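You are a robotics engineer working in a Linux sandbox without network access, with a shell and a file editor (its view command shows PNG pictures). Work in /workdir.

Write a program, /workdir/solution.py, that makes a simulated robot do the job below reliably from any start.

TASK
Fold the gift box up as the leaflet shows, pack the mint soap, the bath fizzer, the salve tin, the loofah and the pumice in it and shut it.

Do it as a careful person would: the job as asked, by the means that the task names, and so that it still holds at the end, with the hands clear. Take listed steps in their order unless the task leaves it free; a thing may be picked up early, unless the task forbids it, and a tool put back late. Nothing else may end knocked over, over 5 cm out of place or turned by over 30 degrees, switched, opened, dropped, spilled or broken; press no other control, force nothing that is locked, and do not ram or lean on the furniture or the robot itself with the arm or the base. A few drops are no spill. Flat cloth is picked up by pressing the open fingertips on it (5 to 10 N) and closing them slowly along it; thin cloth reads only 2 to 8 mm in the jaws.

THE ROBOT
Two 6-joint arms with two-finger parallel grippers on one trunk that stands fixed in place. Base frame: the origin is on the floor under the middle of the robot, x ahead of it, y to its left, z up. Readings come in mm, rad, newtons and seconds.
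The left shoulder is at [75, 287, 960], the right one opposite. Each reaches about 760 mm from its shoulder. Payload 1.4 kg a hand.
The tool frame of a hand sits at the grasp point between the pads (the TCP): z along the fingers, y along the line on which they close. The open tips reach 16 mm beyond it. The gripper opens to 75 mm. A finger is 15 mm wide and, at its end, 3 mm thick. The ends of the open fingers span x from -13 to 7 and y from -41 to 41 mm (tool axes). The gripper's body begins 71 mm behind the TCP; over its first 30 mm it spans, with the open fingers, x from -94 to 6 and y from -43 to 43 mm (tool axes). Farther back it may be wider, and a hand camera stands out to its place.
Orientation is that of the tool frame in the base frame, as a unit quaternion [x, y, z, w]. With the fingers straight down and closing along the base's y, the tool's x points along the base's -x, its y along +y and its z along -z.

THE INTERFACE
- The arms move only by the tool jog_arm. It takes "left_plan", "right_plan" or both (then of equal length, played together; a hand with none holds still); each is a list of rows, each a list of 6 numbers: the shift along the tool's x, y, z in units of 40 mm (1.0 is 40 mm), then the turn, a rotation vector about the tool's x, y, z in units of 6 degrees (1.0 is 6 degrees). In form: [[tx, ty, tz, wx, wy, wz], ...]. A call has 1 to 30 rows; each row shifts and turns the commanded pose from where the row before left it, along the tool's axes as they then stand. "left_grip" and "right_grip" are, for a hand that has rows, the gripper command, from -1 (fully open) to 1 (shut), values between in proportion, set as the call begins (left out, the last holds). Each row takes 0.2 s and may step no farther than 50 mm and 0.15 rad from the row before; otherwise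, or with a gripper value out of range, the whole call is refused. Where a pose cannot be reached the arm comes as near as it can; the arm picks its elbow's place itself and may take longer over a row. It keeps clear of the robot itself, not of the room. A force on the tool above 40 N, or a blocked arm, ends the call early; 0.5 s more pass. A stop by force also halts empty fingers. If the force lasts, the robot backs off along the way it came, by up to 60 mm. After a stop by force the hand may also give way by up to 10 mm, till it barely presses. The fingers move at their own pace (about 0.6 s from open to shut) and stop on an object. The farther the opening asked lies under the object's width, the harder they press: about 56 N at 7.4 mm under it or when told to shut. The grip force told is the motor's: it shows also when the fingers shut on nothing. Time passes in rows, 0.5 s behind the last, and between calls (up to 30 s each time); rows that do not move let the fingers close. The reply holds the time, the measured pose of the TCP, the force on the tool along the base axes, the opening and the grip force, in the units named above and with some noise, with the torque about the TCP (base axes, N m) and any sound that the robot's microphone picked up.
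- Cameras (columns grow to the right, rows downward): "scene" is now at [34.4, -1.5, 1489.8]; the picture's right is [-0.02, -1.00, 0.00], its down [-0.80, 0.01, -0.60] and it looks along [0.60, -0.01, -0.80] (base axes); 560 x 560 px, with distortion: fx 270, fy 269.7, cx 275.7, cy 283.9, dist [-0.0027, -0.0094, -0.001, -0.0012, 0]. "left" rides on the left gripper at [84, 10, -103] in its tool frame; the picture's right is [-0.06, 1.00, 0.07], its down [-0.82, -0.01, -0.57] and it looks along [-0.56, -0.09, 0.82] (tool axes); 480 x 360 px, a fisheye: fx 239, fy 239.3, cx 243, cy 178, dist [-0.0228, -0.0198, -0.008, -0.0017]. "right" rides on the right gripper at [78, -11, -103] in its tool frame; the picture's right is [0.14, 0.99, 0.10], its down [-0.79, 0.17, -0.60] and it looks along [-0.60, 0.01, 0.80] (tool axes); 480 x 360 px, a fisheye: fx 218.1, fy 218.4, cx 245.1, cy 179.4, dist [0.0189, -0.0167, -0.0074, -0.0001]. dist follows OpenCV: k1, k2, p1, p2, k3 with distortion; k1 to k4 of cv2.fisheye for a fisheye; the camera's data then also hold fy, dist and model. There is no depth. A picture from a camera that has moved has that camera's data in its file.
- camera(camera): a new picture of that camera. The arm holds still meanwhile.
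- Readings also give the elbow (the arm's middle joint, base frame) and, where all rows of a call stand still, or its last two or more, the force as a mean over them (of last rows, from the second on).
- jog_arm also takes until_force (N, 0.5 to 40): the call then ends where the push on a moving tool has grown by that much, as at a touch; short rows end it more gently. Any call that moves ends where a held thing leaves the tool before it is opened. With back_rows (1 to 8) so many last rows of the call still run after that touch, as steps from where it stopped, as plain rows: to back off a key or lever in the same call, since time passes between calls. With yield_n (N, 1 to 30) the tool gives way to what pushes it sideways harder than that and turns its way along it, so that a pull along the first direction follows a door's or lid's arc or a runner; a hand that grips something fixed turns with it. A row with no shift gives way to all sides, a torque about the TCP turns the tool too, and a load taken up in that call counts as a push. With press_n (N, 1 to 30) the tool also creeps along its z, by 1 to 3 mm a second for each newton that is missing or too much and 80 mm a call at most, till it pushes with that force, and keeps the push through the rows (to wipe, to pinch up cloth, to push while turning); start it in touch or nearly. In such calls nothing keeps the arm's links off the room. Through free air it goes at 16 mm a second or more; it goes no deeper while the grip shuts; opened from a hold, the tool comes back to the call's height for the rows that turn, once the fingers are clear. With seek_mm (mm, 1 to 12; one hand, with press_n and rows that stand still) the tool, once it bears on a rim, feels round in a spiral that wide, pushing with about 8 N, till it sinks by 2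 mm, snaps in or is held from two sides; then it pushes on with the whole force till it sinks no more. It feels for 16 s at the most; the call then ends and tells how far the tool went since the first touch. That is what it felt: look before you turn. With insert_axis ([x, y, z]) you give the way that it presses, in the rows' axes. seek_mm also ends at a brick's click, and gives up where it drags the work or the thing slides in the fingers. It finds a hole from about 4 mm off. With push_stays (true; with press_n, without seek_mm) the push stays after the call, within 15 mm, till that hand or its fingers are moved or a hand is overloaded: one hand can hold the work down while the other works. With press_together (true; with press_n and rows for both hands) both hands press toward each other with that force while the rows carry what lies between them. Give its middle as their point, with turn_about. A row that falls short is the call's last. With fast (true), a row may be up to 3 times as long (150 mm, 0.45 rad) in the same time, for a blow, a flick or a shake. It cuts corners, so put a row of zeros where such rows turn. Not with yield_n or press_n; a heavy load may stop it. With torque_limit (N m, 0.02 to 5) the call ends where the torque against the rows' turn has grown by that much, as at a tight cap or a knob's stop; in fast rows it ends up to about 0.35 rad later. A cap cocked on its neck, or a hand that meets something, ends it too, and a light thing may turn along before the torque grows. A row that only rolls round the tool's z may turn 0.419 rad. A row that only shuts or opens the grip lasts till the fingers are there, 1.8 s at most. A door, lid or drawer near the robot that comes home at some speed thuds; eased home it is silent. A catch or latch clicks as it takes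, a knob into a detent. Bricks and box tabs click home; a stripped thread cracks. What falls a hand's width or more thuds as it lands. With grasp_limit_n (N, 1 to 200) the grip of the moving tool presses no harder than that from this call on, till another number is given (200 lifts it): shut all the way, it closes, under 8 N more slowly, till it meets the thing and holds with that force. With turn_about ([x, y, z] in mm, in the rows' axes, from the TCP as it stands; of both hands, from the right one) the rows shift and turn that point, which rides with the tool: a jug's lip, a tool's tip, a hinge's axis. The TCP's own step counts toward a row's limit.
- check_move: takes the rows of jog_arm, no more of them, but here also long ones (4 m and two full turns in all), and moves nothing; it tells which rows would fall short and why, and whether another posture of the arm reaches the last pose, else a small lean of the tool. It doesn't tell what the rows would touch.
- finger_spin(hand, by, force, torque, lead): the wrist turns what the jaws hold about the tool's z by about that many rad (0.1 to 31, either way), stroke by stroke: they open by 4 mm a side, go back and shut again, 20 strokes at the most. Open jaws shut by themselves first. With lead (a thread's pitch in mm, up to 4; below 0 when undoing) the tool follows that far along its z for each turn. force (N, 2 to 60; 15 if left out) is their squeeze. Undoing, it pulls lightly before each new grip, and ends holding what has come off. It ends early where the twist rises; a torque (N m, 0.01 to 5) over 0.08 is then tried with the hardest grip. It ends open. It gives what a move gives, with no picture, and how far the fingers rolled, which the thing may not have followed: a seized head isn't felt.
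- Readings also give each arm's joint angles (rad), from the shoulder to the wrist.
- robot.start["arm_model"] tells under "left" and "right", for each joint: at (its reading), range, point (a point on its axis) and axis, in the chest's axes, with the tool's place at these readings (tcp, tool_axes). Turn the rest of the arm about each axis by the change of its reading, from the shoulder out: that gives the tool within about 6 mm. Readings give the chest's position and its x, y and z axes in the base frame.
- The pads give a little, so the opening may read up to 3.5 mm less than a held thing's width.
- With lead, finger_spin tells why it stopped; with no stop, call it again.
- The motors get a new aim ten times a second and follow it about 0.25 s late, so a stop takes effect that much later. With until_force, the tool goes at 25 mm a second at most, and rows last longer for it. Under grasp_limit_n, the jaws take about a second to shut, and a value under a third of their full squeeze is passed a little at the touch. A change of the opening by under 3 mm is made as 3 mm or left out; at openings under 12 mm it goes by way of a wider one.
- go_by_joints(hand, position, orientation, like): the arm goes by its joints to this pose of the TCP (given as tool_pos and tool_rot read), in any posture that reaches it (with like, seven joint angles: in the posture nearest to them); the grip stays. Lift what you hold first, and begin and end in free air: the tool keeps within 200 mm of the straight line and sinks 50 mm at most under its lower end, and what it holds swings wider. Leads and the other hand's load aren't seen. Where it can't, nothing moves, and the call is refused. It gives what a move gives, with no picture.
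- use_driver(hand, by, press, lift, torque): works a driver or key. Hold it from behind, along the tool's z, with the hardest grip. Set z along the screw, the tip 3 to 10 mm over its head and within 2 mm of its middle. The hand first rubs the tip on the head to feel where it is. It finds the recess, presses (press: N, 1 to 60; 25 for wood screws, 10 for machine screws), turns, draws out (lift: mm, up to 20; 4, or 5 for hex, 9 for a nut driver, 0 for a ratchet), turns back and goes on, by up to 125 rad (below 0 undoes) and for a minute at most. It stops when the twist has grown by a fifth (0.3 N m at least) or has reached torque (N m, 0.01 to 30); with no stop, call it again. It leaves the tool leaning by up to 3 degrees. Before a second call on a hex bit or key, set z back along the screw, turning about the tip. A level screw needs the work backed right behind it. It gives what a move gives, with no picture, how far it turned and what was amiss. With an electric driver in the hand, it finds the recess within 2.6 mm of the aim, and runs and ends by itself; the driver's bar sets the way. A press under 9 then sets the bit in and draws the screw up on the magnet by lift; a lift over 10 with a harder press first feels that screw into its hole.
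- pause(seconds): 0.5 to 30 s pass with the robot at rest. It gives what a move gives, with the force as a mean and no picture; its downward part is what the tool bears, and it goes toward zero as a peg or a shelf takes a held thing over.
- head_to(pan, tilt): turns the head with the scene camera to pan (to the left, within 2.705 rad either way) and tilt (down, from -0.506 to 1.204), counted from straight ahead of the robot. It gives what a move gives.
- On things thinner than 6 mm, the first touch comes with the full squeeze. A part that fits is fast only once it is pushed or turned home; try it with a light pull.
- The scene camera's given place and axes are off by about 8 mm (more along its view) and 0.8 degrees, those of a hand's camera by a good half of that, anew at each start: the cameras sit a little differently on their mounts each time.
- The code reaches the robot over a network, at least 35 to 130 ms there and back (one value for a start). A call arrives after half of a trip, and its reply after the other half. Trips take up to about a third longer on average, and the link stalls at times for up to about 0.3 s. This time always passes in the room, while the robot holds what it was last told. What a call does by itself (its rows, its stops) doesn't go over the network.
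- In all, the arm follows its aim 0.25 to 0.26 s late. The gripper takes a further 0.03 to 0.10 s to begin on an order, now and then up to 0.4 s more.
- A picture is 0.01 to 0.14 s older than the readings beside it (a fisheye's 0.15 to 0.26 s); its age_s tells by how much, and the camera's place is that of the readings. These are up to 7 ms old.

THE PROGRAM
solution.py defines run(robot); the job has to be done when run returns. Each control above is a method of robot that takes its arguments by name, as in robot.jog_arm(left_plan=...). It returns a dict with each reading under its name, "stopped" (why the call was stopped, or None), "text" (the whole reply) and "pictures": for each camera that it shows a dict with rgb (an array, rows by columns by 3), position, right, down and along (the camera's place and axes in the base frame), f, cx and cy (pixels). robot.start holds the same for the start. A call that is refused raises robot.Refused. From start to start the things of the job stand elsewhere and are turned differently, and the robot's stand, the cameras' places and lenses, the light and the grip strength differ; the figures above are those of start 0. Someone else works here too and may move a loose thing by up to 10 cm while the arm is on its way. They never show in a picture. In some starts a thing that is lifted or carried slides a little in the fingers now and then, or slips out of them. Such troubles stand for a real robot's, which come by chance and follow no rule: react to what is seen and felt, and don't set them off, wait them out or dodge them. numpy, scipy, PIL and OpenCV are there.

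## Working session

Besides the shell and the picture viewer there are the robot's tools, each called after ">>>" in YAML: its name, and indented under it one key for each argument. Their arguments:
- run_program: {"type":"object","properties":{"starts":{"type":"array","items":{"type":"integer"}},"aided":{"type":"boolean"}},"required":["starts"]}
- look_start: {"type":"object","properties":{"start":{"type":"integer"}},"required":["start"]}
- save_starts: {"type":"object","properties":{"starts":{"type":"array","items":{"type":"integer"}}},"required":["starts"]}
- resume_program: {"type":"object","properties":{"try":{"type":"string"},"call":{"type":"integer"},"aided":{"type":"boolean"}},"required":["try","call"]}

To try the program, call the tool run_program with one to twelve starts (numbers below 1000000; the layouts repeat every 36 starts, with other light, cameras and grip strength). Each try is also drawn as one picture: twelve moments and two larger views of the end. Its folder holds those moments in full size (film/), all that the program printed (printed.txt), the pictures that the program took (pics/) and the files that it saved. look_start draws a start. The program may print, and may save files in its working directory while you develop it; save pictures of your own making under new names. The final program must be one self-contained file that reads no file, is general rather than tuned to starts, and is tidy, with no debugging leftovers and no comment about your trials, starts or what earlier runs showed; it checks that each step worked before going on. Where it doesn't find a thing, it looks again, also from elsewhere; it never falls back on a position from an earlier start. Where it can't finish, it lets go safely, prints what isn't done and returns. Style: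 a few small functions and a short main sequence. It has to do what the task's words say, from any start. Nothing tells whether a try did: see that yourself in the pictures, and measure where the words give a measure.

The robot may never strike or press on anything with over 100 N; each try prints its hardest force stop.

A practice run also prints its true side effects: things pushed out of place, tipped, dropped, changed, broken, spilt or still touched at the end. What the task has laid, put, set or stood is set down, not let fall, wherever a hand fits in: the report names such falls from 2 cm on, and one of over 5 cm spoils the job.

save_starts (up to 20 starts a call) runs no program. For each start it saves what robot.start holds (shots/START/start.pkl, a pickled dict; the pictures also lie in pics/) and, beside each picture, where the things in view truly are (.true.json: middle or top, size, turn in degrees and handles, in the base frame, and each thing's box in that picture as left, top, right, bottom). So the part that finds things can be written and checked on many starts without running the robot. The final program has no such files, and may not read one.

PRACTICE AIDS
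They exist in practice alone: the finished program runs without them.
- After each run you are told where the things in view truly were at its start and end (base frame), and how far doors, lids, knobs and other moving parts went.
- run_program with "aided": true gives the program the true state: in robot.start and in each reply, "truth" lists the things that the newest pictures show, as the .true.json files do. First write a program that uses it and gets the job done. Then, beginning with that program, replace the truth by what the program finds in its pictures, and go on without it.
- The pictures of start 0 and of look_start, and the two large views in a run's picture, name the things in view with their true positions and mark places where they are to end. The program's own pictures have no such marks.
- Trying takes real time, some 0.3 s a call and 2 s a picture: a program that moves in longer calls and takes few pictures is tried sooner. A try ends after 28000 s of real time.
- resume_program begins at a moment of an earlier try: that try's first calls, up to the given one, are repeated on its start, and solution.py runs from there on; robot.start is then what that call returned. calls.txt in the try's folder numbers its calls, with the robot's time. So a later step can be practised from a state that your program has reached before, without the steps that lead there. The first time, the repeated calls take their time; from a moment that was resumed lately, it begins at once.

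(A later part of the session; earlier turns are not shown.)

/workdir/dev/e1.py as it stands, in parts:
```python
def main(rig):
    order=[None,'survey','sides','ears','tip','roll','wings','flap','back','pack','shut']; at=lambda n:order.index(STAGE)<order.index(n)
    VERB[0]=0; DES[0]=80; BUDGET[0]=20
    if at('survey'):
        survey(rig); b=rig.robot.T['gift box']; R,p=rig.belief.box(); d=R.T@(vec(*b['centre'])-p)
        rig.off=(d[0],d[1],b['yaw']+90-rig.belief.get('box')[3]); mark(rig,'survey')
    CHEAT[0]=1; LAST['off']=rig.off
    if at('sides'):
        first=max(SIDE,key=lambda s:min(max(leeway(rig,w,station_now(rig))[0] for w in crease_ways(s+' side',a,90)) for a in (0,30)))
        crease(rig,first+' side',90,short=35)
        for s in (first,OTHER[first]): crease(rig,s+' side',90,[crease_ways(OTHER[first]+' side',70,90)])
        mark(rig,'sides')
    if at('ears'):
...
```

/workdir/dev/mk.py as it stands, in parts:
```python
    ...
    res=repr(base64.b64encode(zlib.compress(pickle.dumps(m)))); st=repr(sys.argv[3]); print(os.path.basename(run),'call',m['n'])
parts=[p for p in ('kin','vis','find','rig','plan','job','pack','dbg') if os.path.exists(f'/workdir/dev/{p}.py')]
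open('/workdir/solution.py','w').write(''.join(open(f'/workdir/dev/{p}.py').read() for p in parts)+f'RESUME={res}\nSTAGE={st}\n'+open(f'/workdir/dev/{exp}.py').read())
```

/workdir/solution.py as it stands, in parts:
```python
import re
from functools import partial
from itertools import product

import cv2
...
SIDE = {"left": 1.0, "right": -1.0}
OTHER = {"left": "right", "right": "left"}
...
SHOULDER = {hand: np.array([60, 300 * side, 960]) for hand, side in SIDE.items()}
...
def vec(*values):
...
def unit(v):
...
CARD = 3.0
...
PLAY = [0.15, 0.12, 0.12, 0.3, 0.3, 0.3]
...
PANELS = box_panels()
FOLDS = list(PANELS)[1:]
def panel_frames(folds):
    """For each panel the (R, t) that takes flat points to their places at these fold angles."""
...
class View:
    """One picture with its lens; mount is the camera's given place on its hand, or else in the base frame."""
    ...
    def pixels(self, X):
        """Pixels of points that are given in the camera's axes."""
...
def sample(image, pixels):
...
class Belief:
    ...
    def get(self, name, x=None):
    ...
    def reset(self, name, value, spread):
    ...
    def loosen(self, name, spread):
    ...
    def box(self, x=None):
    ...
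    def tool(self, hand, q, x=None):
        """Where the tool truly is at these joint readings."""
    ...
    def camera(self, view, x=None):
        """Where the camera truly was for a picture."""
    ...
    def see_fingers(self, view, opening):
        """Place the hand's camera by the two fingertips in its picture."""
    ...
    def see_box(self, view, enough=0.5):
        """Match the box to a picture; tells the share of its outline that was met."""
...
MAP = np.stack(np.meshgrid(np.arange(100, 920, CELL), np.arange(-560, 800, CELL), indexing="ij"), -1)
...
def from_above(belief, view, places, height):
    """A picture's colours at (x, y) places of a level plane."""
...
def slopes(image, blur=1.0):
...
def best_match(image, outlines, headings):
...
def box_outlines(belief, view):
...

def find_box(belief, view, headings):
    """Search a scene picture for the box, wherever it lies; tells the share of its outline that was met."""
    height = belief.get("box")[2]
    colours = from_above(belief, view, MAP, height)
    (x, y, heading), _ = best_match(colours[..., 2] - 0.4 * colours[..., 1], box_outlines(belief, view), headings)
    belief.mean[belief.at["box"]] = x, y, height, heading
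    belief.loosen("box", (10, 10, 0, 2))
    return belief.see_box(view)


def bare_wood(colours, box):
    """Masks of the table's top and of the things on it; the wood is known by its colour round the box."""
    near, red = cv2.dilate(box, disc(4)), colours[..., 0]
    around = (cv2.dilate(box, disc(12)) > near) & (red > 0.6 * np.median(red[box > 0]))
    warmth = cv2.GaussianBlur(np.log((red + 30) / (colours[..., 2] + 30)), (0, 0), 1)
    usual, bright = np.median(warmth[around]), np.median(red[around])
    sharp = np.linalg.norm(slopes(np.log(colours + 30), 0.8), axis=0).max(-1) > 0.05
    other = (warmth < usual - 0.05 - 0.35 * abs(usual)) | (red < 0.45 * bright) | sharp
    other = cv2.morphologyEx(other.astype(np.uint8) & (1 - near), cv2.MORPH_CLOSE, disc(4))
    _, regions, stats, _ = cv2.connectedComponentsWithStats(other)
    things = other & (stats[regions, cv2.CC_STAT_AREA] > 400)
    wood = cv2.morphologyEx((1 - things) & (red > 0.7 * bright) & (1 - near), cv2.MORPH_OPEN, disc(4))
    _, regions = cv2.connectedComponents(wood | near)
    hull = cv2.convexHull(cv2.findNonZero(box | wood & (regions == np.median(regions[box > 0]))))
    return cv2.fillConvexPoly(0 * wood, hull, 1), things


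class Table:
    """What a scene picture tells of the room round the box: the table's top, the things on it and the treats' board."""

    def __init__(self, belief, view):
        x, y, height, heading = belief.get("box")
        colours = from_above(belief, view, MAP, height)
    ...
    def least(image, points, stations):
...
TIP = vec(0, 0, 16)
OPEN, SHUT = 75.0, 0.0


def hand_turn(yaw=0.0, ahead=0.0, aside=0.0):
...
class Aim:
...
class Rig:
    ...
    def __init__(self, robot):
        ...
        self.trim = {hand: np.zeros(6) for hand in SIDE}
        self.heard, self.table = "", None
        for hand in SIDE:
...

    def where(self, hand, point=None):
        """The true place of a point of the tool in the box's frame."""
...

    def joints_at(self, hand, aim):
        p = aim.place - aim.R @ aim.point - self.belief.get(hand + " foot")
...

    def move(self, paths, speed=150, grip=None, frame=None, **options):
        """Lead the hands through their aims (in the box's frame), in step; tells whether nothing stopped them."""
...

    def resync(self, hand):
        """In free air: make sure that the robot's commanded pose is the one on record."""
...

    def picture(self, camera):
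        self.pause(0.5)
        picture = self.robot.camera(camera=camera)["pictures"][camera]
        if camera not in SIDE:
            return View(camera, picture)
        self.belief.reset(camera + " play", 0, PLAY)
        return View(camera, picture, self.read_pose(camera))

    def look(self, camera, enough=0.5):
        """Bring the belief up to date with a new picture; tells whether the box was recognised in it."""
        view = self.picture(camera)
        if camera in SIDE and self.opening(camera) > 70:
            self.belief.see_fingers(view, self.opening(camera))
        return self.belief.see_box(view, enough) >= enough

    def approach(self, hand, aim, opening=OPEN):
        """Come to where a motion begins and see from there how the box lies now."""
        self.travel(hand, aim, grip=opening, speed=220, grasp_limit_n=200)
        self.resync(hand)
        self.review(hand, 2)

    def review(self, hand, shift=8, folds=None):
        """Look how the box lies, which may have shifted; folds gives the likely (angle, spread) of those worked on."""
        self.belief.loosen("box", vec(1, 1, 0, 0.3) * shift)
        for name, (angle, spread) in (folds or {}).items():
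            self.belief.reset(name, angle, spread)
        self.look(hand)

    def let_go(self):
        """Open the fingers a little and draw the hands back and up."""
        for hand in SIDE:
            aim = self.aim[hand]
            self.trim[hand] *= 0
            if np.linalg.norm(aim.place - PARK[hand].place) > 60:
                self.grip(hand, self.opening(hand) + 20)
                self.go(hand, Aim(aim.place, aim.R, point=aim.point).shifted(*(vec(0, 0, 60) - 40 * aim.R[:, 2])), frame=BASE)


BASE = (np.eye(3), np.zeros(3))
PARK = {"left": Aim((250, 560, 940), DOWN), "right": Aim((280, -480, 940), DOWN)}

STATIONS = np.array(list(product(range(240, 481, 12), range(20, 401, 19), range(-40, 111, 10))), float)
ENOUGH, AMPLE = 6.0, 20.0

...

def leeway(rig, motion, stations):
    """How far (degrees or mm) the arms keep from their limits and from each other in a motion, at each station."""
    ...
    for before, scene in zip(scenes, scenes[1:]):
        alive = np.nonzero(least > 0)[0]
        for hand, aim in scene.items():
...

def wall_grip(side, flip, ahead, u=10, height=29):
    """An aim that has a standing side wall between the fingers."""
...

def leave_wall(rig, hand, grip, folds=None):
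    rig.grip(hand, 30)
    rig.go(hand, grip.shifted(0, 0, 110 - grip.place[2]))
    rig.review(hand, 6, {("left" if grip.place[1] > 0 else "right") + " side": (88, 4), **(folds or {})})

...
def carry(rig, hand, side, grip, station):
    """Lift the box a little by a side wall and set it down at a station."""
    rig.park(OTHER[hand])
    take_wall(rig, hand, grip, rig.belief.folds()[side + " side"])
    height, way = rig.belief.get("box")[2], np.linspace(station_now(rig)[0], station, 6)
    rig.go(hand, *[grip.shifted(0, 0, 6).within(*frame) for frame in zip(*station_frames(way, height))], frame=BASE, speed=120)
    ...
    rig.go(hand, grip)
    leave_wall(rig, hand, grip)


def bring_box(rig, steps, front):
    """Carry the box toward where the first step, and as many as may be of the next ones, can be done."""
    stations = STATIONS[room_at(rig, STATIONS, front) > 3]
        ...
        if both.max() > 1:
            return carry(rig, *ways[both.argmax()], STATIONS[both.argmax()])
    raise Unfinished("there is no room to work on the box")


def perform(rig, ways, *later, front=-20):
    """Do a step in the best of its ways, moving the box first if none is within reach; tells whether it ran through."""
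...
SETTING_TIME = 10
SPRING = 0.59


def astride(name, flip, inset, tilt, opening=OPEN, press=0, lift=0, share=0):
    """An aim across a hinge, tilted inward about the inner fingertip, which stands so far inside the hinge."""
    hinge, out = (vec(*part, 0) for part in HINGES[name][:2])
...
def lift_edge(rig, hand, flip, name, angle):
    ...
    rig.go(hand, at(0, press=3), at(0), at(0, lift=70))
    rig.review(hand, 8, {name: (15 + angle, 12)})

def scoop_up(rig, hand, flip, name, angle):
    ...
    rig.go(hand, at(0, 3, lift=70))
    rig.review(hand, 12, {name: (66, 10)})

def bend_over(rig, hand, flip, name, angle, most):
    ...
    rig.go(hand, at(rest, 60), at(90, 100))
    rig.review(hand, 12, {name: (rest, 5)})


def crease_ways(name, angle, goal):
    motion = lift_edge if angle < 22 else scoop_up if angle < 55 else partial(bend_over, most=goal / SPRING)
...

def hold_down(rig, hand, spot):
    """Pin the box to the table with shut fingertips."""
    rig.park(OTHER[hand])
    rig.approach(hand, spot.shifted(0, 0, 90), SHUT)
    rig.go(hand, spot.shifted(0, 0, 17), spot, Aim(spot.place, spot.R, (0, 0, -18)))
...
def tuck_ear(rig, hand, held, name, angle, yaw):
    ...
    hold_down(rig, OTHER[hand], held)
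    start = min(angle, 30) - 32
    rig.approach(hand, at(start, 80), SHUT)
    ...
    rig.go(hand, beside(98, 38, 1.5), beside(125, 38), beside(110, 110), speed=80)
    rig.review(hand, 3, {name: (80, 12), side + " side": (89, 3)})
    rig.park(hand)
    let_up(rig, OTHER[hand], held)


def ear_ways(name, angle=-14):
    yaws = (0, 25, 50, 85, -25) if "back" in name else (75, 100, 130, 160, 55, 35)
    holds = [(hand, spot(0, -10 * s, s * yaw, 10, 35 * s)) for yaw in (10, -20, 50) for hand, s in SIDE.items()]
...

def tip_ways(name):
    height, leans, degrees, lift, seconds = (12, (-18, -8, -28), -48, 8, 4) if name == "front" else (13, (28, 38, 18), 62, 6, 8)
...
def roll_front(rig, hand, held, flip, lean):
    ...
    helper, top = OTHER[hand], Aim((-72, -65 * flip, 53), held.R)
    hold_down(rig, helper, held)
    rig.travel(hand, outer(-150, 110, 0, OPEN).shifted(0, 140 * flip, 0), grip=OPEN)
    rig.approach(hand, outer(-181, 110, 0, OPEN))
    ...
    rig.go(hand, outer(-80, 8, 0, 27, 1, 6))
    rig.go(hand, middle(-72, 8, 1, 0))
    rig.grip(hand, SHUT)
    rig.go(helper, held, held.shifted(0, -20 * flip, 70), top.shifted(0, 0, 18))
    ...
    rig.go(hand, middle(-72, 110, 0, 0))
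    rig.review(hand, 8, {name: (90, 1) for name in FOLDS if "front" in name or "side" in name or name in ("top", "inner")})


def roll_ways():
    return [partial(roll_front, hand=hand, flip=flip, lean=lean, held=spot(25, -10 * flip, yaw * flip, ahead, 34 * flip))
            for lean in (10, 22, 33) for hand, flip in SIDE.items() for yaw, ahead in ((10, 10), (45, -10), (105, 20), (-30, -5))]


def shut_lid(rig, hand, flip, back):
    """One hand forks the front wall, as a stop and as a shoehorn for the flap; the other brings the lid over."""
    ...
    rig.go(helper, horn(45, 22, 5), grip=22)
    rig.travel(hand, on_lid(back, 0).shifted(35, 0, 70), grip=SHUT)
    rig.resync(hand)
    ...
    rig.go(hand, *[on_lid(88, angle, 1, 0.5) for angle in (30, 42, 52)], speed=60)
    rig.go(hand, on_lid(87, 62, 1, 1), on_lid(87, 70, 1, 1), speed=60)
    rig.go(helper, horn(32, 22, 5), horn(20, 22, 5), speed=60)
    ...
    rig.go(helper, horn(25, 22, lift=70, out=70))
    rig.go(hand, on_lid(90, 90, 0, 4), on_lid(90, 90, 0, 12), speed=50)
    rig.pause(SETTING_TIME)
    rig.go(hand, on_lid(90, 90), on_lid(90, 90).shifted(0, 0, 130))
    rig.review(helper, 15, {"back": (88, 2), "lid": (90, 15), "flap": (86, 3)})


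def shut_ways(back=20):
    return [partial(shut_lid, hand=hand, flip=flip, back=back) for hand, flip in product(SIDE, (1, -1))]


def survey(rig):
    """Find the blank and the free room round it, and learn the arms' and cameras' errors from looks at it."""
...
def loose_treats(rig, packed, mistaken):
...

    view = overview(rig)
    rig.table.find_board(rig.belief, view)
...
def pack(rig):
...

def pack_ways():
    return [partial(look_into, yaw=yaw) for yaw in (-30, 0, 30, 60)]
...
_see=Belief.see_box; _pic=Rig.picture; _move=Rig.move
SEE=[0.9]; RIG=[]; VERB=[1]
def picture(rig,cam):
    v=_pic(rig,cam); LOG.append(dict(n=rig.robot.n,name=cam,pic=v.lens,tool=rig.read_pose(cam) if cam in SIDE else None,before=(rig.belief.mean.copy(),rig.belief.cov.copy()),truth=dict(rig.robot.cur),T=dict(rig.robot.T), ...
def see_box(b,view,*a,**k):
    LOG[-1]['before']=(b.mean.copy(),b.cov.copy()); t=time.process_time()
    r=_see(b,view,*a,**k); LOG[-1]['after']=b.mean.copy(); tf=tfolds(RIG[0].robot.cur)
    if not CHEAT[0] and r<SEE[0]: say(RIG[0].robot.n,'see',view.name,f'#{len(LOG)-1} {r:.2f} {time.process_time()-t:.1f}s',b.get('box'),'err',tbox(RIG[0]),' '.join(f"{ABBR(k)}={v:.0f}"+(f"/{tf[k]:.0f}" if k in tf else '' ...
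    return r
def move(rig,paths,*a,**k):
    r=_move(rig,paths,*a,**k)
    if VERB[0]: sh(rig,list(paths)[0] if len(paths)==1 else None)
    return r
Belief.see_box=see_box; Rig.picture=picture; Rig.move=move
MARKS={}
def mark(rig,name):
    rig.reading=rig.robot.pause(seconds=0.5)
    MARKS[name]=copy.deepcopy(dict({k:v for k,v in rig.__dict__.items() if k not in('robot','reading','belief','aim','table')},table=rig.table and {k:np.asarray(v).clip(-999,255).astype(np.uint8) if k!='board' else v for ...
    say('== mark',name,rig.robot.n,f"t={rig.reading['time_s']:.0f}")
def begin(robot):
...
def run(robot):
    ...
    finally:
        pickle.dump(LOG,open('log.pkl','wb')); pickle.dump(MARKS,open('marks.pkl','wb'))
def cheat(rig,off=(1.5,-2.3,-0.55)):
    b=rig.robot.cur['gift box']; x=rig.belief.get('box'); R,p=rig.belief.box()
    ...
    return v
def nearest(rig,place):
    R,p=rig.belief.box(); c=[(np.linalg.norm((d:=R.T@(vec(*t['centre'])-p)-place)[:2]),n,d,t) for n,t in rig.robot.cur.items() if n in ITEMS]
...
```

```bash
cd /workdir; cp -r dev dev_090; python3 - <<'E'
import re
def sub(f,a,b,n=1):
    s=open(f'dev/{f}.py').read(); assert a in s,(f,a); open(f'dev/{f}.py','w').write(s.replace(a,b) if n==0 else s.replace(a,b,n))
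def cut(f,a,b,new):
    s=open(f'dev/{f}.py').read(); i=s.index(a); j=s.index(b,i) if b else len(s); open(f'dev/{f}.py','w').write(s[:i]+new+s[j:])
open('dev/ed.py','w').write('''def sub(f,a,b,n=1):
    s=open(f'/workdir/dev/{f}.py').read(); assert a in s,(f,a); open(f'/workdir/dev/{f}.py','w').write(s.replace(a,b) if n==0 else s.replace(a,b,n))
def cut(f,a,b,new):
    s=open(f'/workdir/dev/{f}.py').read(); i=s.index(a); j=s.index(b,i) if b else len(s); open(f'/workdir/dev/{f}.py','w').write(s[:i]+new+s[j:])
''')
sub('kin','import re\n','import re\nfrom collections import Counter, namedtuple\nfrom copy import deepcopy\n')
cut('find','def find_box','def bare_wood','''def find_box(belief, view, headings):
    """Match the box to a scene picture, near its last place or else anywhere; gives the share met and the new belief."""
    near, far = deepcopy(belief), deepcopy(belief)
    near.loosen("box", (12, 12, 0, 4))
    share = near.see_box(view)
    if share > 0.8:
        return share, near
    height = belief.get("box")[2]
    colours = from_above(belief, view, MAP, height)
    (x, y, heading), _ = best_match(colours[..., 2] - 0.4 * colours[..., 1], box_outlines(belief, view), headings)
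    far.mean[far.at["box"]] = x, y, height, heading
    far.loosen("box", (10, 10, 0, 2))
    return max((share, near), (far.see_box(view) - 0.05, far), key=lambda match: match[0])


def ear_clearness(belief, view, name, angles):
    """How clearly a picture shows the cut top edge of an ear at each of some angles."""
    (camera_R, camera_p), (box_R, box_p) = belief.camera(view), belief.box()
    contrast = np.linalg.norm(slopes(np.log(view.rgb[..., 1] + 30), 0.7), axis=0).clip(max=0.12)
    edge = np.linspace((85, 144, CARD / 2), (112, 144, CARD / 2), 12) * (*np.sign(PANELS[name][3][0]), 1)
    edges = np.array([edge @ R.T + t for R, t in (panel_frames({**belief.folds(), name: angle})[name] for angle in angles)])
    return sample(contrast, view.pixels((edges @ box_R.T + box_p - camera_p) @ camera_R)).mean(1)


def ear_angle(belief, views, name, likely):
    """An ear's angle; a tucked ear is no part of the box's outline, so it is found by its own edge."""
    angles = np.arange(-24, 106, 2)
    clearness = sum(ear_clearness(belief, view, name, angles) for view in views)
    return angles[np.argmax(clearness * np.where(abs(angles - likely) < 16, 1.15, 1))]


''')
sub('rig','self.heard, self.table = "", None','self.heard, self.table, self.doubted, self.tries = "", None, False, Counter()')
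cut('rig','    def picture(self','    def let_go','''    def picture(self, camera):
        self.pause(0.5)
        picture = self.robot.camera(camera=camera)["pictures"][camera]
        if camera not in SIDE:
            return View(camera, picture)
        view = View(camera, picture, self.read_pose(camera))
        self.belief.reset(camera + " play", 0, PLAY)
        if self.opening(camera) > 70:
            self.belief.see_fingers(view, self.opening(camera))
        return view

    def overview(self, sweep=60):
        """Take the hands out of the way and find the box from the head; gives the picture."""
        for hand in SIDE:
            self.park(hand)
        for pan, tilt in GAZES:
            if (pan, tilt) != self.gaze:
                self.gaze = pan, tilt
                self.note(self.robot.head_to(pan=pan, tilt=tilt))
            view = self.picture("scene")
            share, belief = find_box(self.belief, view, self.belief.get("box")[3] + np.arange(-sweep, sweep, 3))
            if share >= 0.5:
                self.belief = belief
                return view
            for name in FOLDS:
                self.belief.loosen(name, 6 * (self.belief.folds()[name] > 5))
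        raise Unfinished("the box is not to be seen")

    def approach(self, hand, aim, opening=OPEN):
        """Come to where a motion begins and see from there how the box lies now."""
        self.travel(hand, aim, grip=opening, speed=220, grasp_limit_n=200)
        self.resync(hand)
        self.belief.loosen("box", (3, 3, 0, 1))
        if self.belief.see_box(self.picture(hand), 0.58) < 0.58 and not self.doubted:
            self.doubted = True
            raise Stopped("the box is not where it was")

    def review(self, close, folds):
        """After a motion, see from the head and in a close picture how the box lies.

        folds gives the likely (angle, spread) of the panels that were worked on.
        """
        self.doubted = False
        for name, (angle, spread) in folds.items():
            self.belief.reset(name, angle, spread)
        far = self.overview()
        self.belief.loosen("box", (5, 5, 0, 1.5))
        for name, (_, spread) in folds.items():
            self.belief.loosen(name, 0.6 * spread)
        self.belief.see_box(close)
        for name, (angle, spread) in folds.items():
            if "ear" in name and spread > 10:
                self.belief.reset(name, ear_angle(self.belief, (close, far), name, angle), 3)

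''')
sub('rig','self.heard, self.table, self.doubted, self.tries = "", None, False, Counter()','self.heard, self.tries = "", Counter()\n        self.table, self.gaze, self.doubted = None, None, False')
sub('rig','OPEN, SHUT = 75.0, 0.0\n','OPEN, SHUT = 75.0, 0.0\nGAZES = [(0.2, 1.1), (0.7, 1.0), (-0.3, 1.0)]\n')
sub('rig','''    def resync(self''','''    def check_arrival(self, hand, within):
        """Make sure that nothing has held a hand up."""
        p, R = self.belief.tool(hand, self.joints(hand))
        if np.linalg.norm(p + R @ self.aim[hand].point - self.aim[hand].place) > within:
            raise Stopped("the hand was held up")

    def clicked(self):
        """Whether a click was heard since the last asking."""
        heard, self.heard = self.heard, ""
        return "click" in heard

    def resync(self''')
cut('rig','    def where(self','    def joints_at','')
sub('plan','ENOUGH, AMPLE = 6.0, 20.0','TIGHT, ENOUGH, AMPLE = -8.0, 6.0, 20.0')
sub('plan','def leeway(rig, motion, stations):','def leeway(rig, motion, stations, hopeless=0):')
sub('plan','least > 0)[0]','least > hopeless)[0]',0)
sub('plan','''def wall_grip''','''def leeways_here(rig, ways):
    return np.array([leeway(rig, way, station_now(rig), TIGHT)[0] for way in ways])


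def wall_grip''')
sub('plan','''rig.review(hand, 6, {("left" if grip.place[1] > 0 else "right") + " side": (88, 4), **(folds or {})})''','rig.review(rig.picture(hand), folds)')
sub('plan','def leave_wall(rig, hand, grip, folds=None)','def leave_wall(rig, hand, grip, folds)')
sub('plan','''    take_wall(rig, hand, grip, rig.belief.folds()[side + " side"])
''','''    angle = rig.belief.folds()[side + " side"]
    take_wall(rig, hand, grip, angle)
''')
sub('plan','''    leave_wall(rig, hand, grip)
''','''    leave_wall(rig, hand, grip, {side + " side": (angle, 1.5 if angle > 80 else 6)})
''')
sub('plan','''            return carry(rig, *ways[both.argmax()], STATIONS[both.argmax()])
    raise Unfinished("there is no room to work on the box")''','''            carry(rig, *ways[both.argmax()], STATIONS[both.argmax()])
            return True
    return False''')
sub('plan','''and as many as may be of the next ones, can be done."""''','''and as many as may be of the next ones, can be done, if there is a way."""''')
cut('plan','def perform',None,'''def make_room(rig, steps, front):
    """Move the box until the first of some steps is within reach; gives the leeway of each of its ways."""
    scores = leeways_here(rig, steps[0])
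    for _ in range(4):
        if (scores.max() >= ENOUGH and room_at(rig, station_now(rig), front)[0] > 0) or not bring_box(rig, steps, front):
            break
        scores = leeways_here(rig, steps[0])
    if scores.max() <= TIGHT:
        raise Unfinished("there is no room to work on the box")
    return scores


def perform(rig, name, steps, front):
    """Do the first of some steps on a panel, in the best way of those tried least."""
    scores = make_room(rig, steps, front)
    keys = [(name, way.func, k) for k, way in enumerate(steps[0])]
    usable = np.nonzero(scores >= min(scores.max(), ENOUGH))[0]
    k = max(usable, key=lambda k: scores[k] - 0.01 * k - AMPLE * rig.tries[keys[k]])
    rig.tries[keys[k]] += 1
    steps[0][k](rig)


def recover(rig):
    """After a stop: get the hands free and find the box again."""
    for _ in range(4):
        try:
            rig.let_go()
            return rig.overview()
        except Stopped:
            continue
    raise Unfinished("the hands do not come free")
''')
sub('plan','''    rig.park(OTHER[hand])
    angle''','    angle')
sub('job','rig.review(hand, 8, {name: (15 + angle, 12)})','rig.review(rig.picture(hand), {name: (15 + angle, 12)})')
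sub('job','rig.review(hand, 12, {name: (66, 10)})','rig.review(rig.picture(hand), {name: (66, 10)})')
sub('job','rig.review(hand, 12, {name: (rest, 5)})','rig.review(rig.picture(hand), {name: (rest, 4), **{ear: (-14, 6) for ear in FOLDS if PANELS[ear][0] == name}})')
cut('job','def crease_ways','def hold_down','''def crease_ways(name, folds=None):
    angle, goal = folds[name] if folds else 70, 72 if name == "flap" else 90
    motion = lift_edge if angle < 22 else scoop_up if angle < 55 else partial(bend_over, most=goal / SPRING)
    return [partial(motion, hand=hand, flip=flip, name=name, angle=max(angle, 0)) for hand, flip in product(SIDE, (1, -1))]


''')
sub('job','''    rig.park(OTHER[hand])
    rig.approach(hand, spot''','    rig.approach(hand, spot')
sub('job','start = min(angle, 30) - 32','start = min(angle, -10) - 32')
sub('job','''    rig.review(hand, 3, {name: (80, 12), side + " side": (89, 3)})
    rig.park(hand)
    let_up(rig, OTHER[hand], held)
''','''    close = rig.picture(hand)
    rig.park(hand)
    let_up(rig, OTHER[hand], held)
    rig.review(close, {name: (88 + 6 * e, 12), side + " side": (88, 2)})
''')
sub('job','def ear_ways(name, angle=-14):\n','def ear_ways(name, folds=None):\n    angle = folds[name] if folds else -14\n')
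sub('job','def tip_ways(name):','def tip_ways(name, folds=None):')
sub('job','def roll_ways():','def roll_ways(name, folds=None):')
sub('job','''    rig.go(hand, middle(-72, 8, 1, 0))
''','''    rig.clicked()
    rig.go(hand, middle(-72, 8, 1, 0))
''')
sub('job','''    rig.clicked()
    rig.go(hand, middle(-72, 8, 1, 0))
''','''    rig.go(hand, middle(-72, 8, 1, 0))
''')
sub('job','''    hold_down(rig, helper, held)
''','''    rig.clicked()
    hold_down(rig, helper, held)
''')
cut('job','    rig.review(hand, 8, {name: (90, 1)','\n\ndef roll_ways','''    rig.review(rig.picture(hand), LOCKED if rig.clicked() else SPRUNG)
''')
sub('job','SPRING = 0.59\n','''SPRING = 0.59
LOCKED = {"front": (89, 1), "top": (81, 0), "inner": (99, 0), "left side": (89, 1), "right side": (89, 1),
          "left front ear": (90, 0), "right front ear": (90, 0)}
SPRUNG = {"front": (55, 25), "top": (45, 15), "inner": (60, 20)}
''')
sub('job','def shut_lid(rig, hand, flip, back):','def shut_lid(rig, hand, flip, back, lid):')
cut('job','    rig.travel(hand, on_lid(back, 0)','    rig.go(hand, on_lid(87, 62','''    rig.travel(hand, on_lid(back, lid).shifted(35, 0, 70), grip=SHUT)
    rig.resync(hand)
    rig.go(hand, on_lid(back, lid).shifted(35, 0, 0))
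    rig.go(hand, *[on_lid(angle, lid, 3) for angle in np.linspace(back + 5, 60, 3)], speed=80)
    rig.go(hand, on_lid(75, lid, 2), on_lid(90, lid, 1.5), on_lid(90, max(lid, 12), 1.5), speed=80)
    rig.go(hand, *[on_lid(88, max(lid, angle), 1, 0.5) for angle in (30, 42, 52)], speed=60)
''')
cut('job','    rig.go(hand, on_lid(90, 90, 0, 4)',None,'''    rig.go(hand, on_lid(90, 90, 0, 4), on_lid(90, 90, 0, 12), speed=50)
    rig.check_arrival(hand, 22)
    rig.pause(SETTING_TIME)
    rig.go(hand, on_lid(90, 90), on_lid(90, 90).shifted(0, 0, 130))
    rig.review(rig.picture(helper), {"back": (88, 2), "lid": (90, 12), "flap": (86, 3)})


def shut_ways(name, folds=None):
    back, lid = (folds["back"], folds["lid"]) if folds else (20, 0)
    return [partial(shut_lid, hand=hand, flip=flip, back=back, lid=lid) for hand, flip in product(SIDE, (1, -1))]
''')
sub('pack','view = overview(rig)','view = rig.overview()')
sub('pack','def pack_ways():','def pack_ways():')
open('dev/main.py','w').write('''

Stage = namedtuple("Stage", "task panels least ways front")
STAGES = [
    Stage("raise the sides", ("left side", "right side"), 85, crease_ways, -20),
    Stage("tuck in the ears", [name for name in FOLDS if "ear" in name], 66, ear_ways, -20),
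    Stage("crease the front wall", ("front",), 11, tip_ways, -115),
    Stage("roll the inner wall over", ("front",), 84, roll_ways, -72),
    Stage("fold the wings", ("left wing", "right wing"), 85, crease_ways, 20),
    Stage("fold the flap", ("flap",), 68, crease_ways, 20),
    Stage("crease the back wall", ("back",), 12, tip_ways, 20),
    Stage("shut the lid", ("lid",), 82, shut_ways, -76),
]


def calibrate(rig, hand):
    """Learn an arm's and its camera's errors from three looks at the blank."""
    s, (_, middle) = SIDE[hand], rig.belief.box()
    toward = (middle - SHOULDER[hand]) * (1, 1, 0)
    near = middle - unit(toward) * max(np.linalg.norm(toward) - 480, 0)
    for x, y, z, *orientation in ((-10, 0, 130, -20, 0, 0), (0, 40, 70, -80, 10, 0), (0, 70, 70, 0, 5, -30)):
        place = vec(max(near[0], 330), *near[1:]) + (x, s * y, z)
        rig.travel(hand, Aim(place, hand_turn(*vec(*orientation) * (s, 1, s))), BASE, speed=220)
        rig.belief.see_box(rig.picture(hand))
    rig.park(hand)


def survey(rig):
    """Find the blank and the free room round it."""
    rig.move({hand: [PARK[hand]] for hand in SIDE}, frame=BASE)
    rig.belief.reset("box", (390, 150, 740, 30), (10, 10, 8, 2))
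    rig.overview(180)
    for hand in SIDE:
        calibrate(rig, hand)
    view = rig.overview()
    rig.table = Table(rig.belief, view)


def fold(rig, stage):
    """Work on a stage's panels, the handiest first, until each is seen to stand at its angle by itself."""
    later = [after.ways(name) for after in STAGES[STAGES.index(stage) + 1:][:2] for name in after.panels][:2]
    for _ in range(4 + 4 * len(stage.panels)):
        folds = rig.belief.folds()
        left = [name for name in stage.panels if folds[name] < stage.least]
        if not left:
            return
        name = max(left, key=lambda name: min(leeways_here(rig, stage.ways(name, folds)).max(), ENOUGH))
        left.sort(key=name.__ne__)
        try:
            perform(rig, name, [stage.ways(name, folds), *map(stage.ways, left), *later], stage.front)
        except Stopped:
            rig.belief.loosen(name, 15)
            recover(rig)
    raise Unfinished("the card does not stay folded")
''')
sub('mk',"'pack','dbg'","'pack','main','dbg'"); sub('off',"'job','pack'","'job','pack','main'")
# debugging layer
cut('dbg','def see_box(b','def move(','''def see_box(b,view,*a,**k):
    LOG[view.index].setdefault('fits',[]).append((b.mean.copy(),b.cov.copy())); LOG[view.index]['before']=LOG[view.index]['fits'][0]
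    r=_see(b,view,*a,**k); LOG[view.index]['after']=b.mean.copy(); LOG[view.index].setdefault('shares',[]).append(r)
    if r<SEE[0] and view.index: say(f'<{view.name[0]}#{view.index}:{100*r:.0f}>',nl='')
    return r
def where(self, hand, point=None):
    (p, R), (box_R, box_p) = self.belief.tool(hand, self.joints(hand)), self.belief.box()
    return box_R.T @ (p + R @ (self.aim[hand].point if point is None else vec(*point)) - box_p)
Rig.where=where
''')
sub('dbg','w={h:rig.opening(h) for h in SIDE})); return v','w={h:rig.opening(h) for h in SIDE})); v.index=len(LOG)-1; return v')
sub('dbg','SEE=[0.9]','SEE=[0.6]; TRACE=[]')
sub('dbg','''    if VERB[0]: sh''','''    R,p=rig.belief.box()
    for h in paths: TRACE.append(dict(n=rig.robot.n,h=h,at=[(f.name,f.line) for f in traceback.extract_stack()[-5:-1] if f.name not in('go','move','travel')][-1],aim=R.T@(rig.aim[h].place-p),pos=rig.where(h),F=R.T@rig.reading[h+'_ft_force'],push=R.T@rig.aim[h].force,w=rig.opening(h),folds=tfolds(rig.robot.T),box=tbox(rig)))
    if VERB[0]: sh''')
sub('dbg',"pickle.dump(LOG,open('log.pkl','wb'));","pickle.dump(LOG,open('log.pkl','wb')); pickle.dump(TRACE,open('trace.pkl','wb'));")
sub('dbg',"if k not in('robot',","if k not in('tries','robot',")
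cut('dbg','def cheat(','def nearest','''_perform=perform; _carry=carry; _pause=Rig.pause; _recover=recover; _review=Rig.review; _transfer=transfer; _fold=fold
def recover(rig):
    import sys
    say('RECOVER',sys.exc_info()[1]); _recover(rig); say(changes(rig),nl='')
def carry(rig,hand,side,grip,station):
    say(rig.robot.n,'carry',hand[0]+side[0],station.astype(int)); _carry(rig,hand,side,grip,station)
def told(way):
    def f(rig):
        if isinstance(rig,Rig):
            mark(rig,str(rig.robot.n+1),0)
            say(rig.robot.n,way.func.__name__.split('_')[0],*[ABBR(v) if k=='name' else v[0].upper() if k=='hand' else v for k,v in way.keywords.items() if k in('hand','name','yaw','lean')])
        way(rig)
    f.func=way.func
    return f
def changes(rig,th=3,bel=1):
    B=rig.belief.folds(); T=tfolds(rig.robot.T); o=[]
    for k in FOLDS:
        t=T.get(k,0) if T else B[k]
        if abs(t-LAST.get(k,0))>th or bel and abs(B[k]-LAST.get('b'+k,0))>th:
            o.append(f'{ABBR(k)}={t:.0f}'+(f'/{B[k]:.0f}' if bel and abs(B[k]-t)>3.5 else '')); LAST[k]=t
            if bel: LAST['b'+k]=B[k]
    return ' '.join(o)
def review(rig,*a):
    _review(rig,*a); b=rig.robot.cur.get('gift box'); say('>',changes(rig),nl='')
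    if b and hasattr(rig,'off'):
        d=vec(*b['centre'],b['yaw']+90)-rig.belief.get('box')-rig.off; d[3]=(d[3]+180)%360-180
        if np.hypot(*d[:2])>7 or abs(d[3])>3 or abs(d[2])>3: say('ERR',np.round(d).astype(int),nl='')
BUDGET=[999]
def perform(rig,name,steps,*a,**k):
    BUDGET[0]-=1
    if BUDGET[0]<0: raise SystemError('budget')
    return _perform(rig,name,[[told(w) for w in steps[0]],*steps[1:]],*a,**k)
def pause(rig,s):
    _pause(rig,s)
    if s>1 and VERB[0]: say('(',changes(rig,9,0),')',nl='')
Rig.pause=pause; Rig.review=review
ITEMS=('pumice','mint soap','loofah','salve tin','bath fizzer')
''')
sub('dbg','def mark(rig,name):','def mark(rig,name,loud=1):')
sub('dbg',"    say('== mark'","    if loud: say('== mark'")
open('dev/e1.py','w').write('''def main(rig):
    VERB[0]=0; DES[0]=80; BUDGET[0]=60
    if STAGE is None:
        survey(rig); b=rig.robot.T.get('gift box')
        if b: rig.off=vec(*b['centre'],b['yaw']+90)-rig.belief.get('box')
        say('box',np.round(rig.belief.get('box')).astype(int))
    for stage in STAGES[:-1]: fold(rig,stage)
    if not getattr(rig,'packed',0):
        make_room(rig,[shut_ways('lid'),pack_ways()],-76); mark(rig,'pack')
        pack(rig); rig.packed=1
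    BUDGET[0]=2; fold(rig,STAGES[-1]); mark(rig,'end')
''')
E
python3 dev/mk.py e1; python3 -c "import ast;ast.parse(open('solution.py').read())"
```

```text
(no output)
```

>>> run_program:
  starts: [14,2,9]
  aided: true

```text
start 14: the program ran to its end; ended at 1379 s after 837 calls; force stops 0; side effects: none; picture: runs/091_start14/film.png
truly, at the start (base frame, mm): gift box middle [448.0, 93.0, 742.0], turned -102.0 degrees; mint soap middle [311.0, -315.0, 760.0], turned 122.0 degrees; gift box inside top [450.0, 93.0, 744.0], turned -102.0 degrees; bath fizzer middle [267.0, -259.0, 761.0], turned -169.0 degrees; salve tin middle [352.0, -253.0, 760.0], turned -32.0 degrees; loofah middle [316.0, -189.0, 762.0]; pumice middle [378.0, -155.0, 760.0], turned -165.0 degrees; gift box right front ear middle [323.0, -4.0, 742.0], turned to -0.0 degrees (shut 90.0, open 0.0); treats board middle [339.0, -226.0, 745.0], turned 135.0 degrees; gift box inner wall middle [295.0, 126.0, 742.0], turned to -0.0 degrees (shut 90.0, open 0.0); gift box wall top middle [322.0, 120.0, 742.0], turned to -0.0 degrees (shut 90.0, open 0.0); gift box front wall middle [349.0, 115.0, 742.0], turned to -0.0 degrees (shut 90.0, open 0.0); gift box right side middle [423.0, -25.0, 742.0], turned to 0.0 degrees (shut 90.0, open 0.0); gift box right back ear middle [521.0, -46.0, 742.0], turned to 0.0 degrees (shut 90.0, open 0.0); gift box left front ear middle [374.0, 233.0, 742.0], turned to -0.0 degrees (shut 90.0, open 0.0); gift box back wall middle [547.0, 72.0, 742.0], turned to -0.0 degrees (shut 90.0, open 0.0)
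truly, at the end (base frame, mm): gift box middle [351.0, 230.0, 742.0], turned -4.0 degrees; mint soap middle [290.0, 209.0, 754.0], turned -77.0 degrees; gift box inside top [352.0, 232.0, 744.0], turned -4.0 degrees; bath fizzer middle [306.0, 263.0, 756.0], turned 25.0 degrees; salve tin middle [353.0, 265.0, 754.0], turned -14.0 degrees; loofah middle [397.0, 197.0, 757.0]; pumice middle [410.0, 258.0, 754.0], turned -119.0 degrees; gift box left back ear middle [288.0, 308.0, 767.0], turned to 89.4 degrees (shut 90.0, open 0.0); gift box back wall middle [357.0, 307.0, 767.0], turned to 87.6 degrees (shut 90.0, open 0.0); treats board middle [339.0, -226.0, 745.0], turned 135.0 degrees; gift box right back ear middle [426.0, 298.0, 767.0], turned to 89.5 degrees (shut 90.0, open 0.0); gift box left lid wing middle [260.0, 242.0, 770.0], turned to 89.7 degrees (shut 90.0, open 0.0); gift box left side middle [255.0, 237.0, 767.0], turned to 89.7 degrees (shut 90.0, open 0.0); gift box lid middle [352.0, 237.0, 788.0], turned to 94.8 degrees (shut 90.0, open 0.0); gift box right side middle [447.0, 223.0, 767.0], turned to 90.6 degrees (shut 90.0, open 0.0); gift box wall top middle [346.0, 157.0, 792.0], turned to 80.9 degrees (shut 90.0, open 0.0)
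truly, parts that move: gift box right front ear turns from 90 (shut) to 0 (open) degrees: -0 at the start, -30.1 to 130.6 on the way, 89.6 at the end; gift box inner wall turns from 90 (shut) to 0 (open) degrees: -0 at the start, -0 to 109.4 on the way, 98.2 at the end; gift box wall top turns from 90 (shut) to 0 (open) degrees: -0 at the start, -0 to 98.1 on the way, 80.9 at the end; gift box front wall turns from 90 (shut) to 0 (open) degrees: -0 at the start, -0.1 to 90.6 on the way, 89.5 at the end; gift box right side turns from 90 (shut) to 0 (open) degrees: 0 at the start, 0 to 148.7 on the way, 90.6 at the end; gift box right back ear turns from 90 (shut) to 0 (open) degrees: 0 at the start, -30.6 to 156.7 on the way, 89.5 at the end; gift box left front ear turns from 90 (shut) to 0 (open) degrees: -0 at the start, -29.6 to 147 on the way, 89.6 at the end; gift box back wall turns from 90 (shut) to 0 (open) degrees: -0 at the start, -1.4 to 87.8 on the way, 87.6 at the end

start 2: the program ran to its end; ended at 1467 s after 938 calls; force stops 0; side effects: none; picture: runs/091_start2/film.png
truly, at the start (base frame, mm): gift box middle [379.0, 145.0, 742.0], turned -111.0 degrees; mint soap middle [353.0, -230.0, 760.0], turned 152.0 degrees; gift box inside top [380.0, 144.0, 744.0], turned -111.0 degrees; bath fizzer middle [297.0, -160.0, 761.0], turned 50.0 degrees; salve tin middle [320.0, -274.0, 761.0], turned 171.0 degrees; loofah middle [273.0, -221.0, 762.0]; pumice middle [221.0, -177.0, 760.0], turned 79.0 degrees; gift box right side middle [334.0, 32.0, 742.0], turned to 0.0 degrees (shut 90.0, open 0.0); gift box right front ear middle [239.0, 69.0, 742.0], turned to -0.0 degrees (shut 90.0, open 0.0); gift box right back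 ear middle [428.0, -5.0, 742.0], turned to 0.0 degrees (shut 90.0, open 0.0); treats board middle [277.0, -213.0, 745.0], turned -114.0 degrees; gift box front wall middle [284.0, 182.0, 742.0], turned to -0.0 degrees (shut 90.0, open 0.0); gift box wall top middle [258.0, 192.0, 742.0], turned to -0.0 degrees (shut 90.0, open 0.0); gift box inner wall middle [233.0, 202.0, 742.0], turned to -0.0 degrees (shut 90.0, open 0.0); gift box back wall middle [473.0, 107.0, 742.0], turned to -0.0 degrees (shut 90.0, open 0.0); gift box right lid wing middle [525.0, -32.0, 742.0], turned to 0.0 degrees (shut 90.0, open 0.0)
truly, at the end (base frame, mm): gift box middle [322.0, 274.0, 742.0], turned -2.0 degrees; mint soap middle [353.0, -230.0, 760.0], turned 152.0 degrees; gift box inside top [322.0, 275.0, 744.0], turned -2.0 degrees; bath fizzer middle [297.0, -160.0, 761.0], turned 50.0 degrees; salve tin middle [320.0, -274.0, 761.0], turned 171.0 degrees; loofah middle [273.0, -221.0, 762.0]; pumice middle [265.0, 254.0, 754.0], turned 72.0 degrees; gift box wall top middle [319.0, 200.0, 792.0], turned to 80.0 degrees (shut 90.0, open 0.0); gift box inner wall middle [319.0, 204.0, 768.0], turned to 99.1 degrees (shut 90.0, open 0.0); gift box front wall middle [319.0, 197.0, 767.0], turned to 89.5 degrees (shut 90.0, open 0.0); gift box right side middle [418.0, 270.0, 767.0], turned to 90.5 degrees (shut 90.0, open 0.0); gift box lid flap middle [331.0, 526.0, 836.0], turned to 71.1 degrees (shut 90.0, open 0.0); gift box right back ear middle [393.0, 343.0, 767.0], turned to 92.6 degrees (shut 90.0, open 0.0); gift box left side middle [226.0, 277.0, 767.0], turned to 91.6 degrees (shut 90.0, open 0.0); gift box left lid wing middle [236.0, 461.0, 807.0], turned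 to 89.8 degrees (shut 90.0, open 0.0); gift box left back ear middle [256.0, 349.0, 766.0], turned to 89.6 degrees (shut 90.0, open 0.0)
truly, parts that move: gift box right side turns from 90 (shut) to 0 (open) degrees: 0 at the start, 0 to 147.6 on the way, 90.5 at the end; gift box right front ear turns from 90 (shut) to 0 (open) degrees: -0 at the start, -27.8 to 154.2 on the way, 89.6 at the end; gift box right back ear turns from 90 (shut) to 0 (open) degrees: 0 at the start, -27.8 to 163.8 on the way, 92.6 at the end; gift box front wall turns from 90 (shut) to 0 (open) degrees: -0 at the start, -0 to 90.5 on the way, 89.5 at the end; gift box wall top turns from 90 (shut) to 0 (open) degrees: -0 at the start, -0 to 97.9 on the way, 80 at the end; gift box inner wall turns from 90 (shut) to 0 (open) degrees: -0 at the start, -0 to 110.1 on the way, 99.1 at the end; gift box back wall turns from 90 (shut) to 0 (open) degrees: -0 at the start, -1.4 to 53.3 on the way, 22.8 at the end; gift box right lid wing turns from 90 (shut) to 0 (open) degrees: 0 at the start, 0 to 151.2 on the way, 90 at the end

start 9: the program ran to its end; ended at 480 s after 311 calls; force stops 0; side effects: none; picture: runs/091_start9/film.png
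truly, at the start (base frame, mm): gift box middle [430.0, 212.0, 750.0], turned -40.0 degrees; mint soap middle [507.0, -187.0, 767.0], turned -19.0 degrees; gift box inside top [431.0, 213.0, 751.0], turned -40.0 degrees; bath fizzer middle [577.0, -120.0, 768.0], turned 41.0 degrees; salve tin middle [442.0, -118.0, 768.0], turned 93.0 degrees; loofah middle [516.0, -80.0, 769.0]; pumice middle [594.0, -14.0, 769.0], turned -69.0 degrees; gift box wall top middle [346.0, 113.0, 750.0], turned to -0.0 degrees (shut 90.0, open 0.0); gift box inner wall middle [329.0, 92.0, 750.0], turned to -0.0 degrees (shut 90.0, open 0.0); gift box front wall middle [364.0, 134.0, 750.0], turned to -0.0 degrees (shut 90.0, open 0.0); gift box left front ear middle [271.0, 212.0, 750.0], turned to -0.0 degrees (shut 90.0, open 0.0); gift box left side middle [337.0, 290.0, 750.0], turned to 0.0 degrees (shut 90.0, open 0.0); gift box right front ear middle [456.0, 55.0, 750.0], turned to -0.0 degrees (shut 90.0, open 0.0); gift box right side middle [522.0, 133.0, 750.0], turned to 0.0 degrees (shut 90.0, open 0.0); gift box back wall middle [495.0, 289.0, 750.0], turned to -0.0 degrees (shut 90.0, open 0.0); gift box left back ear middle [402.0, 367.0, 750.0], turned to 0.0 degrees (shut 90.0, open 0.0)
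truly, at the end (base frame, mm): gift box middle [458.0, 160.0, 750.0], turned -69.0 degrees; mint soap middle [507.0, -187.0, 767.0], turned -19.0 degrees; gift box inside top [460.0, 160.0, 751.0], turned -69.0 degrees; bath fizzer middle [577.0, -120.0, 768.0], turned 41.0 degrees; salve tin middle [442.0, -118.0, 768.0], turned 93.0 degrees; loofah middle [516.0, -80.0, 769.0]; pumice middle [594.0, -14.0, 769.0], turned -69.0 degrees; gift box left side middle [423.0, 251.0, 774.0], turned to 88.1 degrees (shut 90.0, open 0.0); gift box left front ear middle [365.0, 197.0, 775.0], turned to 89.5 degrees (shut 90.0, open 0.0); gift box left back ear middle [502.0, 252.0, 775.0], turned to 89.3 degrees (shut 90.0, open 0.0)
truly, parts that move: gift box wall top turns from 90 (shut) to 0 (open) degrees: -0 at the start, -0.2 to -0 on the way, -0.1 at the end; gift box inner wall turns from 90 (shut) to 0 (open) degrees: -0 at the start, -0 to 0.4 on the way, 0.1 at the end; gift box front wall turns from 90 (shut) to 0 (open) degrees: -0 at the start, -0.6 to 0.6 on the way, 0.2 at the end; gift box left front ear turns from 90 (shut) to 0 (open) degrees: -0 at the start, -26.5 to 157.1 on the way, 89.5 at the end; gift box left side turns from 90 (shut) to 0 (open) degrees: 0 at the start, 0 to 147.2 on the way, 88.1 at the end; gift box right front ear turns from 90 (shut) to 0 (open) degrees: -0 at the start, -26.1 to 150.1 on the way, 85.4 at the end; gift box right side turns from 90 (shut) to 0 (open) degrees: 0 at the start, 0 to 147.1 on the way, 87.7 at the end; gift box back wall turns from 90 (shut) to 0 (open) degrees: -0 at the start, -0.7 to 0.6 on the way, 0.1 at the end
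```

```bash
cd /workdir; dev/L 3 150
```

```text
##### 091_start14

box [446 100 741 -12] 
27 lift L ls > ls=17 
47 lift L ls > ls=25 
66 scoop L ls > ls=64 
89 carry ll [360 229 -10] > 
107 lift L rs > rs=18 
124 bend L ls > ls=88 lfe=-14 lbe=-14 rs=18 
143 lift L rs > rs=30 
160 scoop L rs > rs=65 
180 bend L rs > rs=88 rfe=-14 rbe=-14 
199 tuck L lfe 100 > lfe=84 
222 tuck L lbe 25 > lbe=91 
244 carry ll [456 77 -40] > 
261 tuck L rfe 100 > rfe=74 
284 tuck R rbe 25 > rbe=90/94 
307 tip L front > front=16 
324 carry ll [432 134 -20] > 
342 roll R 33 > front=90 top=77/46 inner=102/60 lfe=90/84 rfe=90/78 
377 carry ll [252 229 -20] <l#65:55> > ERR [1 -3 3 0] 
395 lift L rw > rw=17 
412 lift L lw > lw=7 
429 lift L lw > lw=12 
446 lift L lw > lw=26 
463 scoop L lw > lw=65 
483 bend L lw > lw=90 
503 lift L rw > inner=102/57 rw=27 
520 scoop L rw > rw=65 
541 bend L rw > rw=90 
560 lift L flap > flap=4 
578 lift L flap > flap=19 
596 lift L flap > flap=30 
612 carry ll [348 248 90] <l#103:52> 
RECOVER the box is not where it was 
621 carry ll [348 248 90] <l#105:54> > flap=30/21 
638 scoop L flap > top=77/63 inner=102/32 flap=65/71 ERR [3 -6 3 1] 
659 tip L back > back=22 ERR [3 -1 3 1] 
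== mark pack 677 t=1080 
683 take R [-559 17 9] 53x35 y32 s0.72 lean30 mint [-6 -5 13] y34 put [-21 52] [-7 -4 0] y17 
702 take L [-395 -48 9] 53x35 y102 s0.65 lean21 pumi [-8 -1 13] y107 
 ~~ 712 heard click, click put [39 -56] [-14 -5 -4] y155 
721 take L [-430 13 9] 51x51 y92 s0.94 lean8 loof [-6 1 15] y92 put [-25 -48] [-11 -4 -1] y92 
743 take L [-515 64 9] 47x47 y92 s0.68 lean31 bath [5 -2 14] y103 put [39 48] [-22 -6 -2] y117 
764 take L [-508 -19 9] 41x41 y92 s0.79 lean38 salv [7 -3 13] y60 
 !! 777 stopped stopped in row 2 (L hand): the held thing L the tool; the commanded pose is now the measured one 
791 take L [-18 29 2] 53x35 y162 s0.82 lean13 salv [-3 -1 25] y117 tilt42 put [35 -4] [-6 0 -4] y80 
803 shut L 
 !! 823 stopped stopped in row 3 (R hand): the held thing L the tool; the commanded pose is now the measured one > top=81/64 inner=98/26 back=88 lid=9
== mark end 837 t=1378 

##### 091_start2

box [383 145 740 -22] 
27 lift L ls > ls=18 
46 lift L ls > ls=30 
64 scoop L ls > ls=65 
86 bend L ls > ls=88 lfe=-13 lbe=-13 
105 lift L rs > rs=18 
126 lift L rs > rs=30 
143 scoop L rs > rs=65 
163 bend L rs > rs=88 rfe=-13 rbe=-13 
182 tuck L lfe 75 > lfe=85 
204 carry ll [336 172 -30] > 
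222 tuck R rbe 0 > rbe=94 
245 tuck L lbe 25 > lbe=91/96 
267 carry ll [240 229 -40] > 
283 carry ll [360 134 30] > 
301 tuck R rfe 75 > rfe=88 
324 tip L front > front=18 
343 roll R 33 
 ~~ 371 heard click, click > front=90 top=80 inner=99 lfe=90 rfe=90 
379 carry ll [240 248 -10] > 
397 lift L rw > rw=20 
414 lift L lw > lw=18 
431 lift L lw > lw=30 
448 scoop L lw > lw=65 
468 bend L lw > lw=90 
487 lift L rw > rw=33 
504 scoop L rw > rw=65 
524 bend L rw > rw=90 
543 lift L flap > flap=24 
560 carry ll [324 267 90] <l#95:59> > ls=92 
577 scoop L flap > flap=67 ERR [3 -1 3 0] 
597 bend L flap > flap=71 ERR [2 -1 3 0] 
615 tip L back > back=23 ERR [0 2 3 0] 
== mark pack 634 t=996 
835 take L [-457 82 9] 58x38 y172 s0.85 lean21 pumi [5 3 14] y171 put [-21 56] [2 3 -3] y164 
END only 1 of the 5 treats are in the box 

##### 091_start9

box [431 203 748 50] 
27 lift L ls > ls=19 
44 lift L ls > ls=31 
62 scoop L ls > ls=63 
81 lift L rs > rs=7 
98 lift L rs > rs=22 
117 carry ll [468 191 10] > 
134 carry ll [480 229 -10] > 
152 scoop L rs > rs=65 
173 bend L ls > ls=88 lfe=-12 lbe=-12/-16 
192 bend L rs > rs=88 rfe=-12 rbe=-12 
209 carry ll [468 191 30] > 
226 tuck L lfe 35 > lfe=90/82 
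249 tuck L lbe 25 > lbe=89/98 ERR [0 -3 3 0] 
271 carry ll [456 153 20] > ERR [0 -2 3 0] 
289 tuck R rfe 75 > rfe=85 
END there is no room to work on the box 
```

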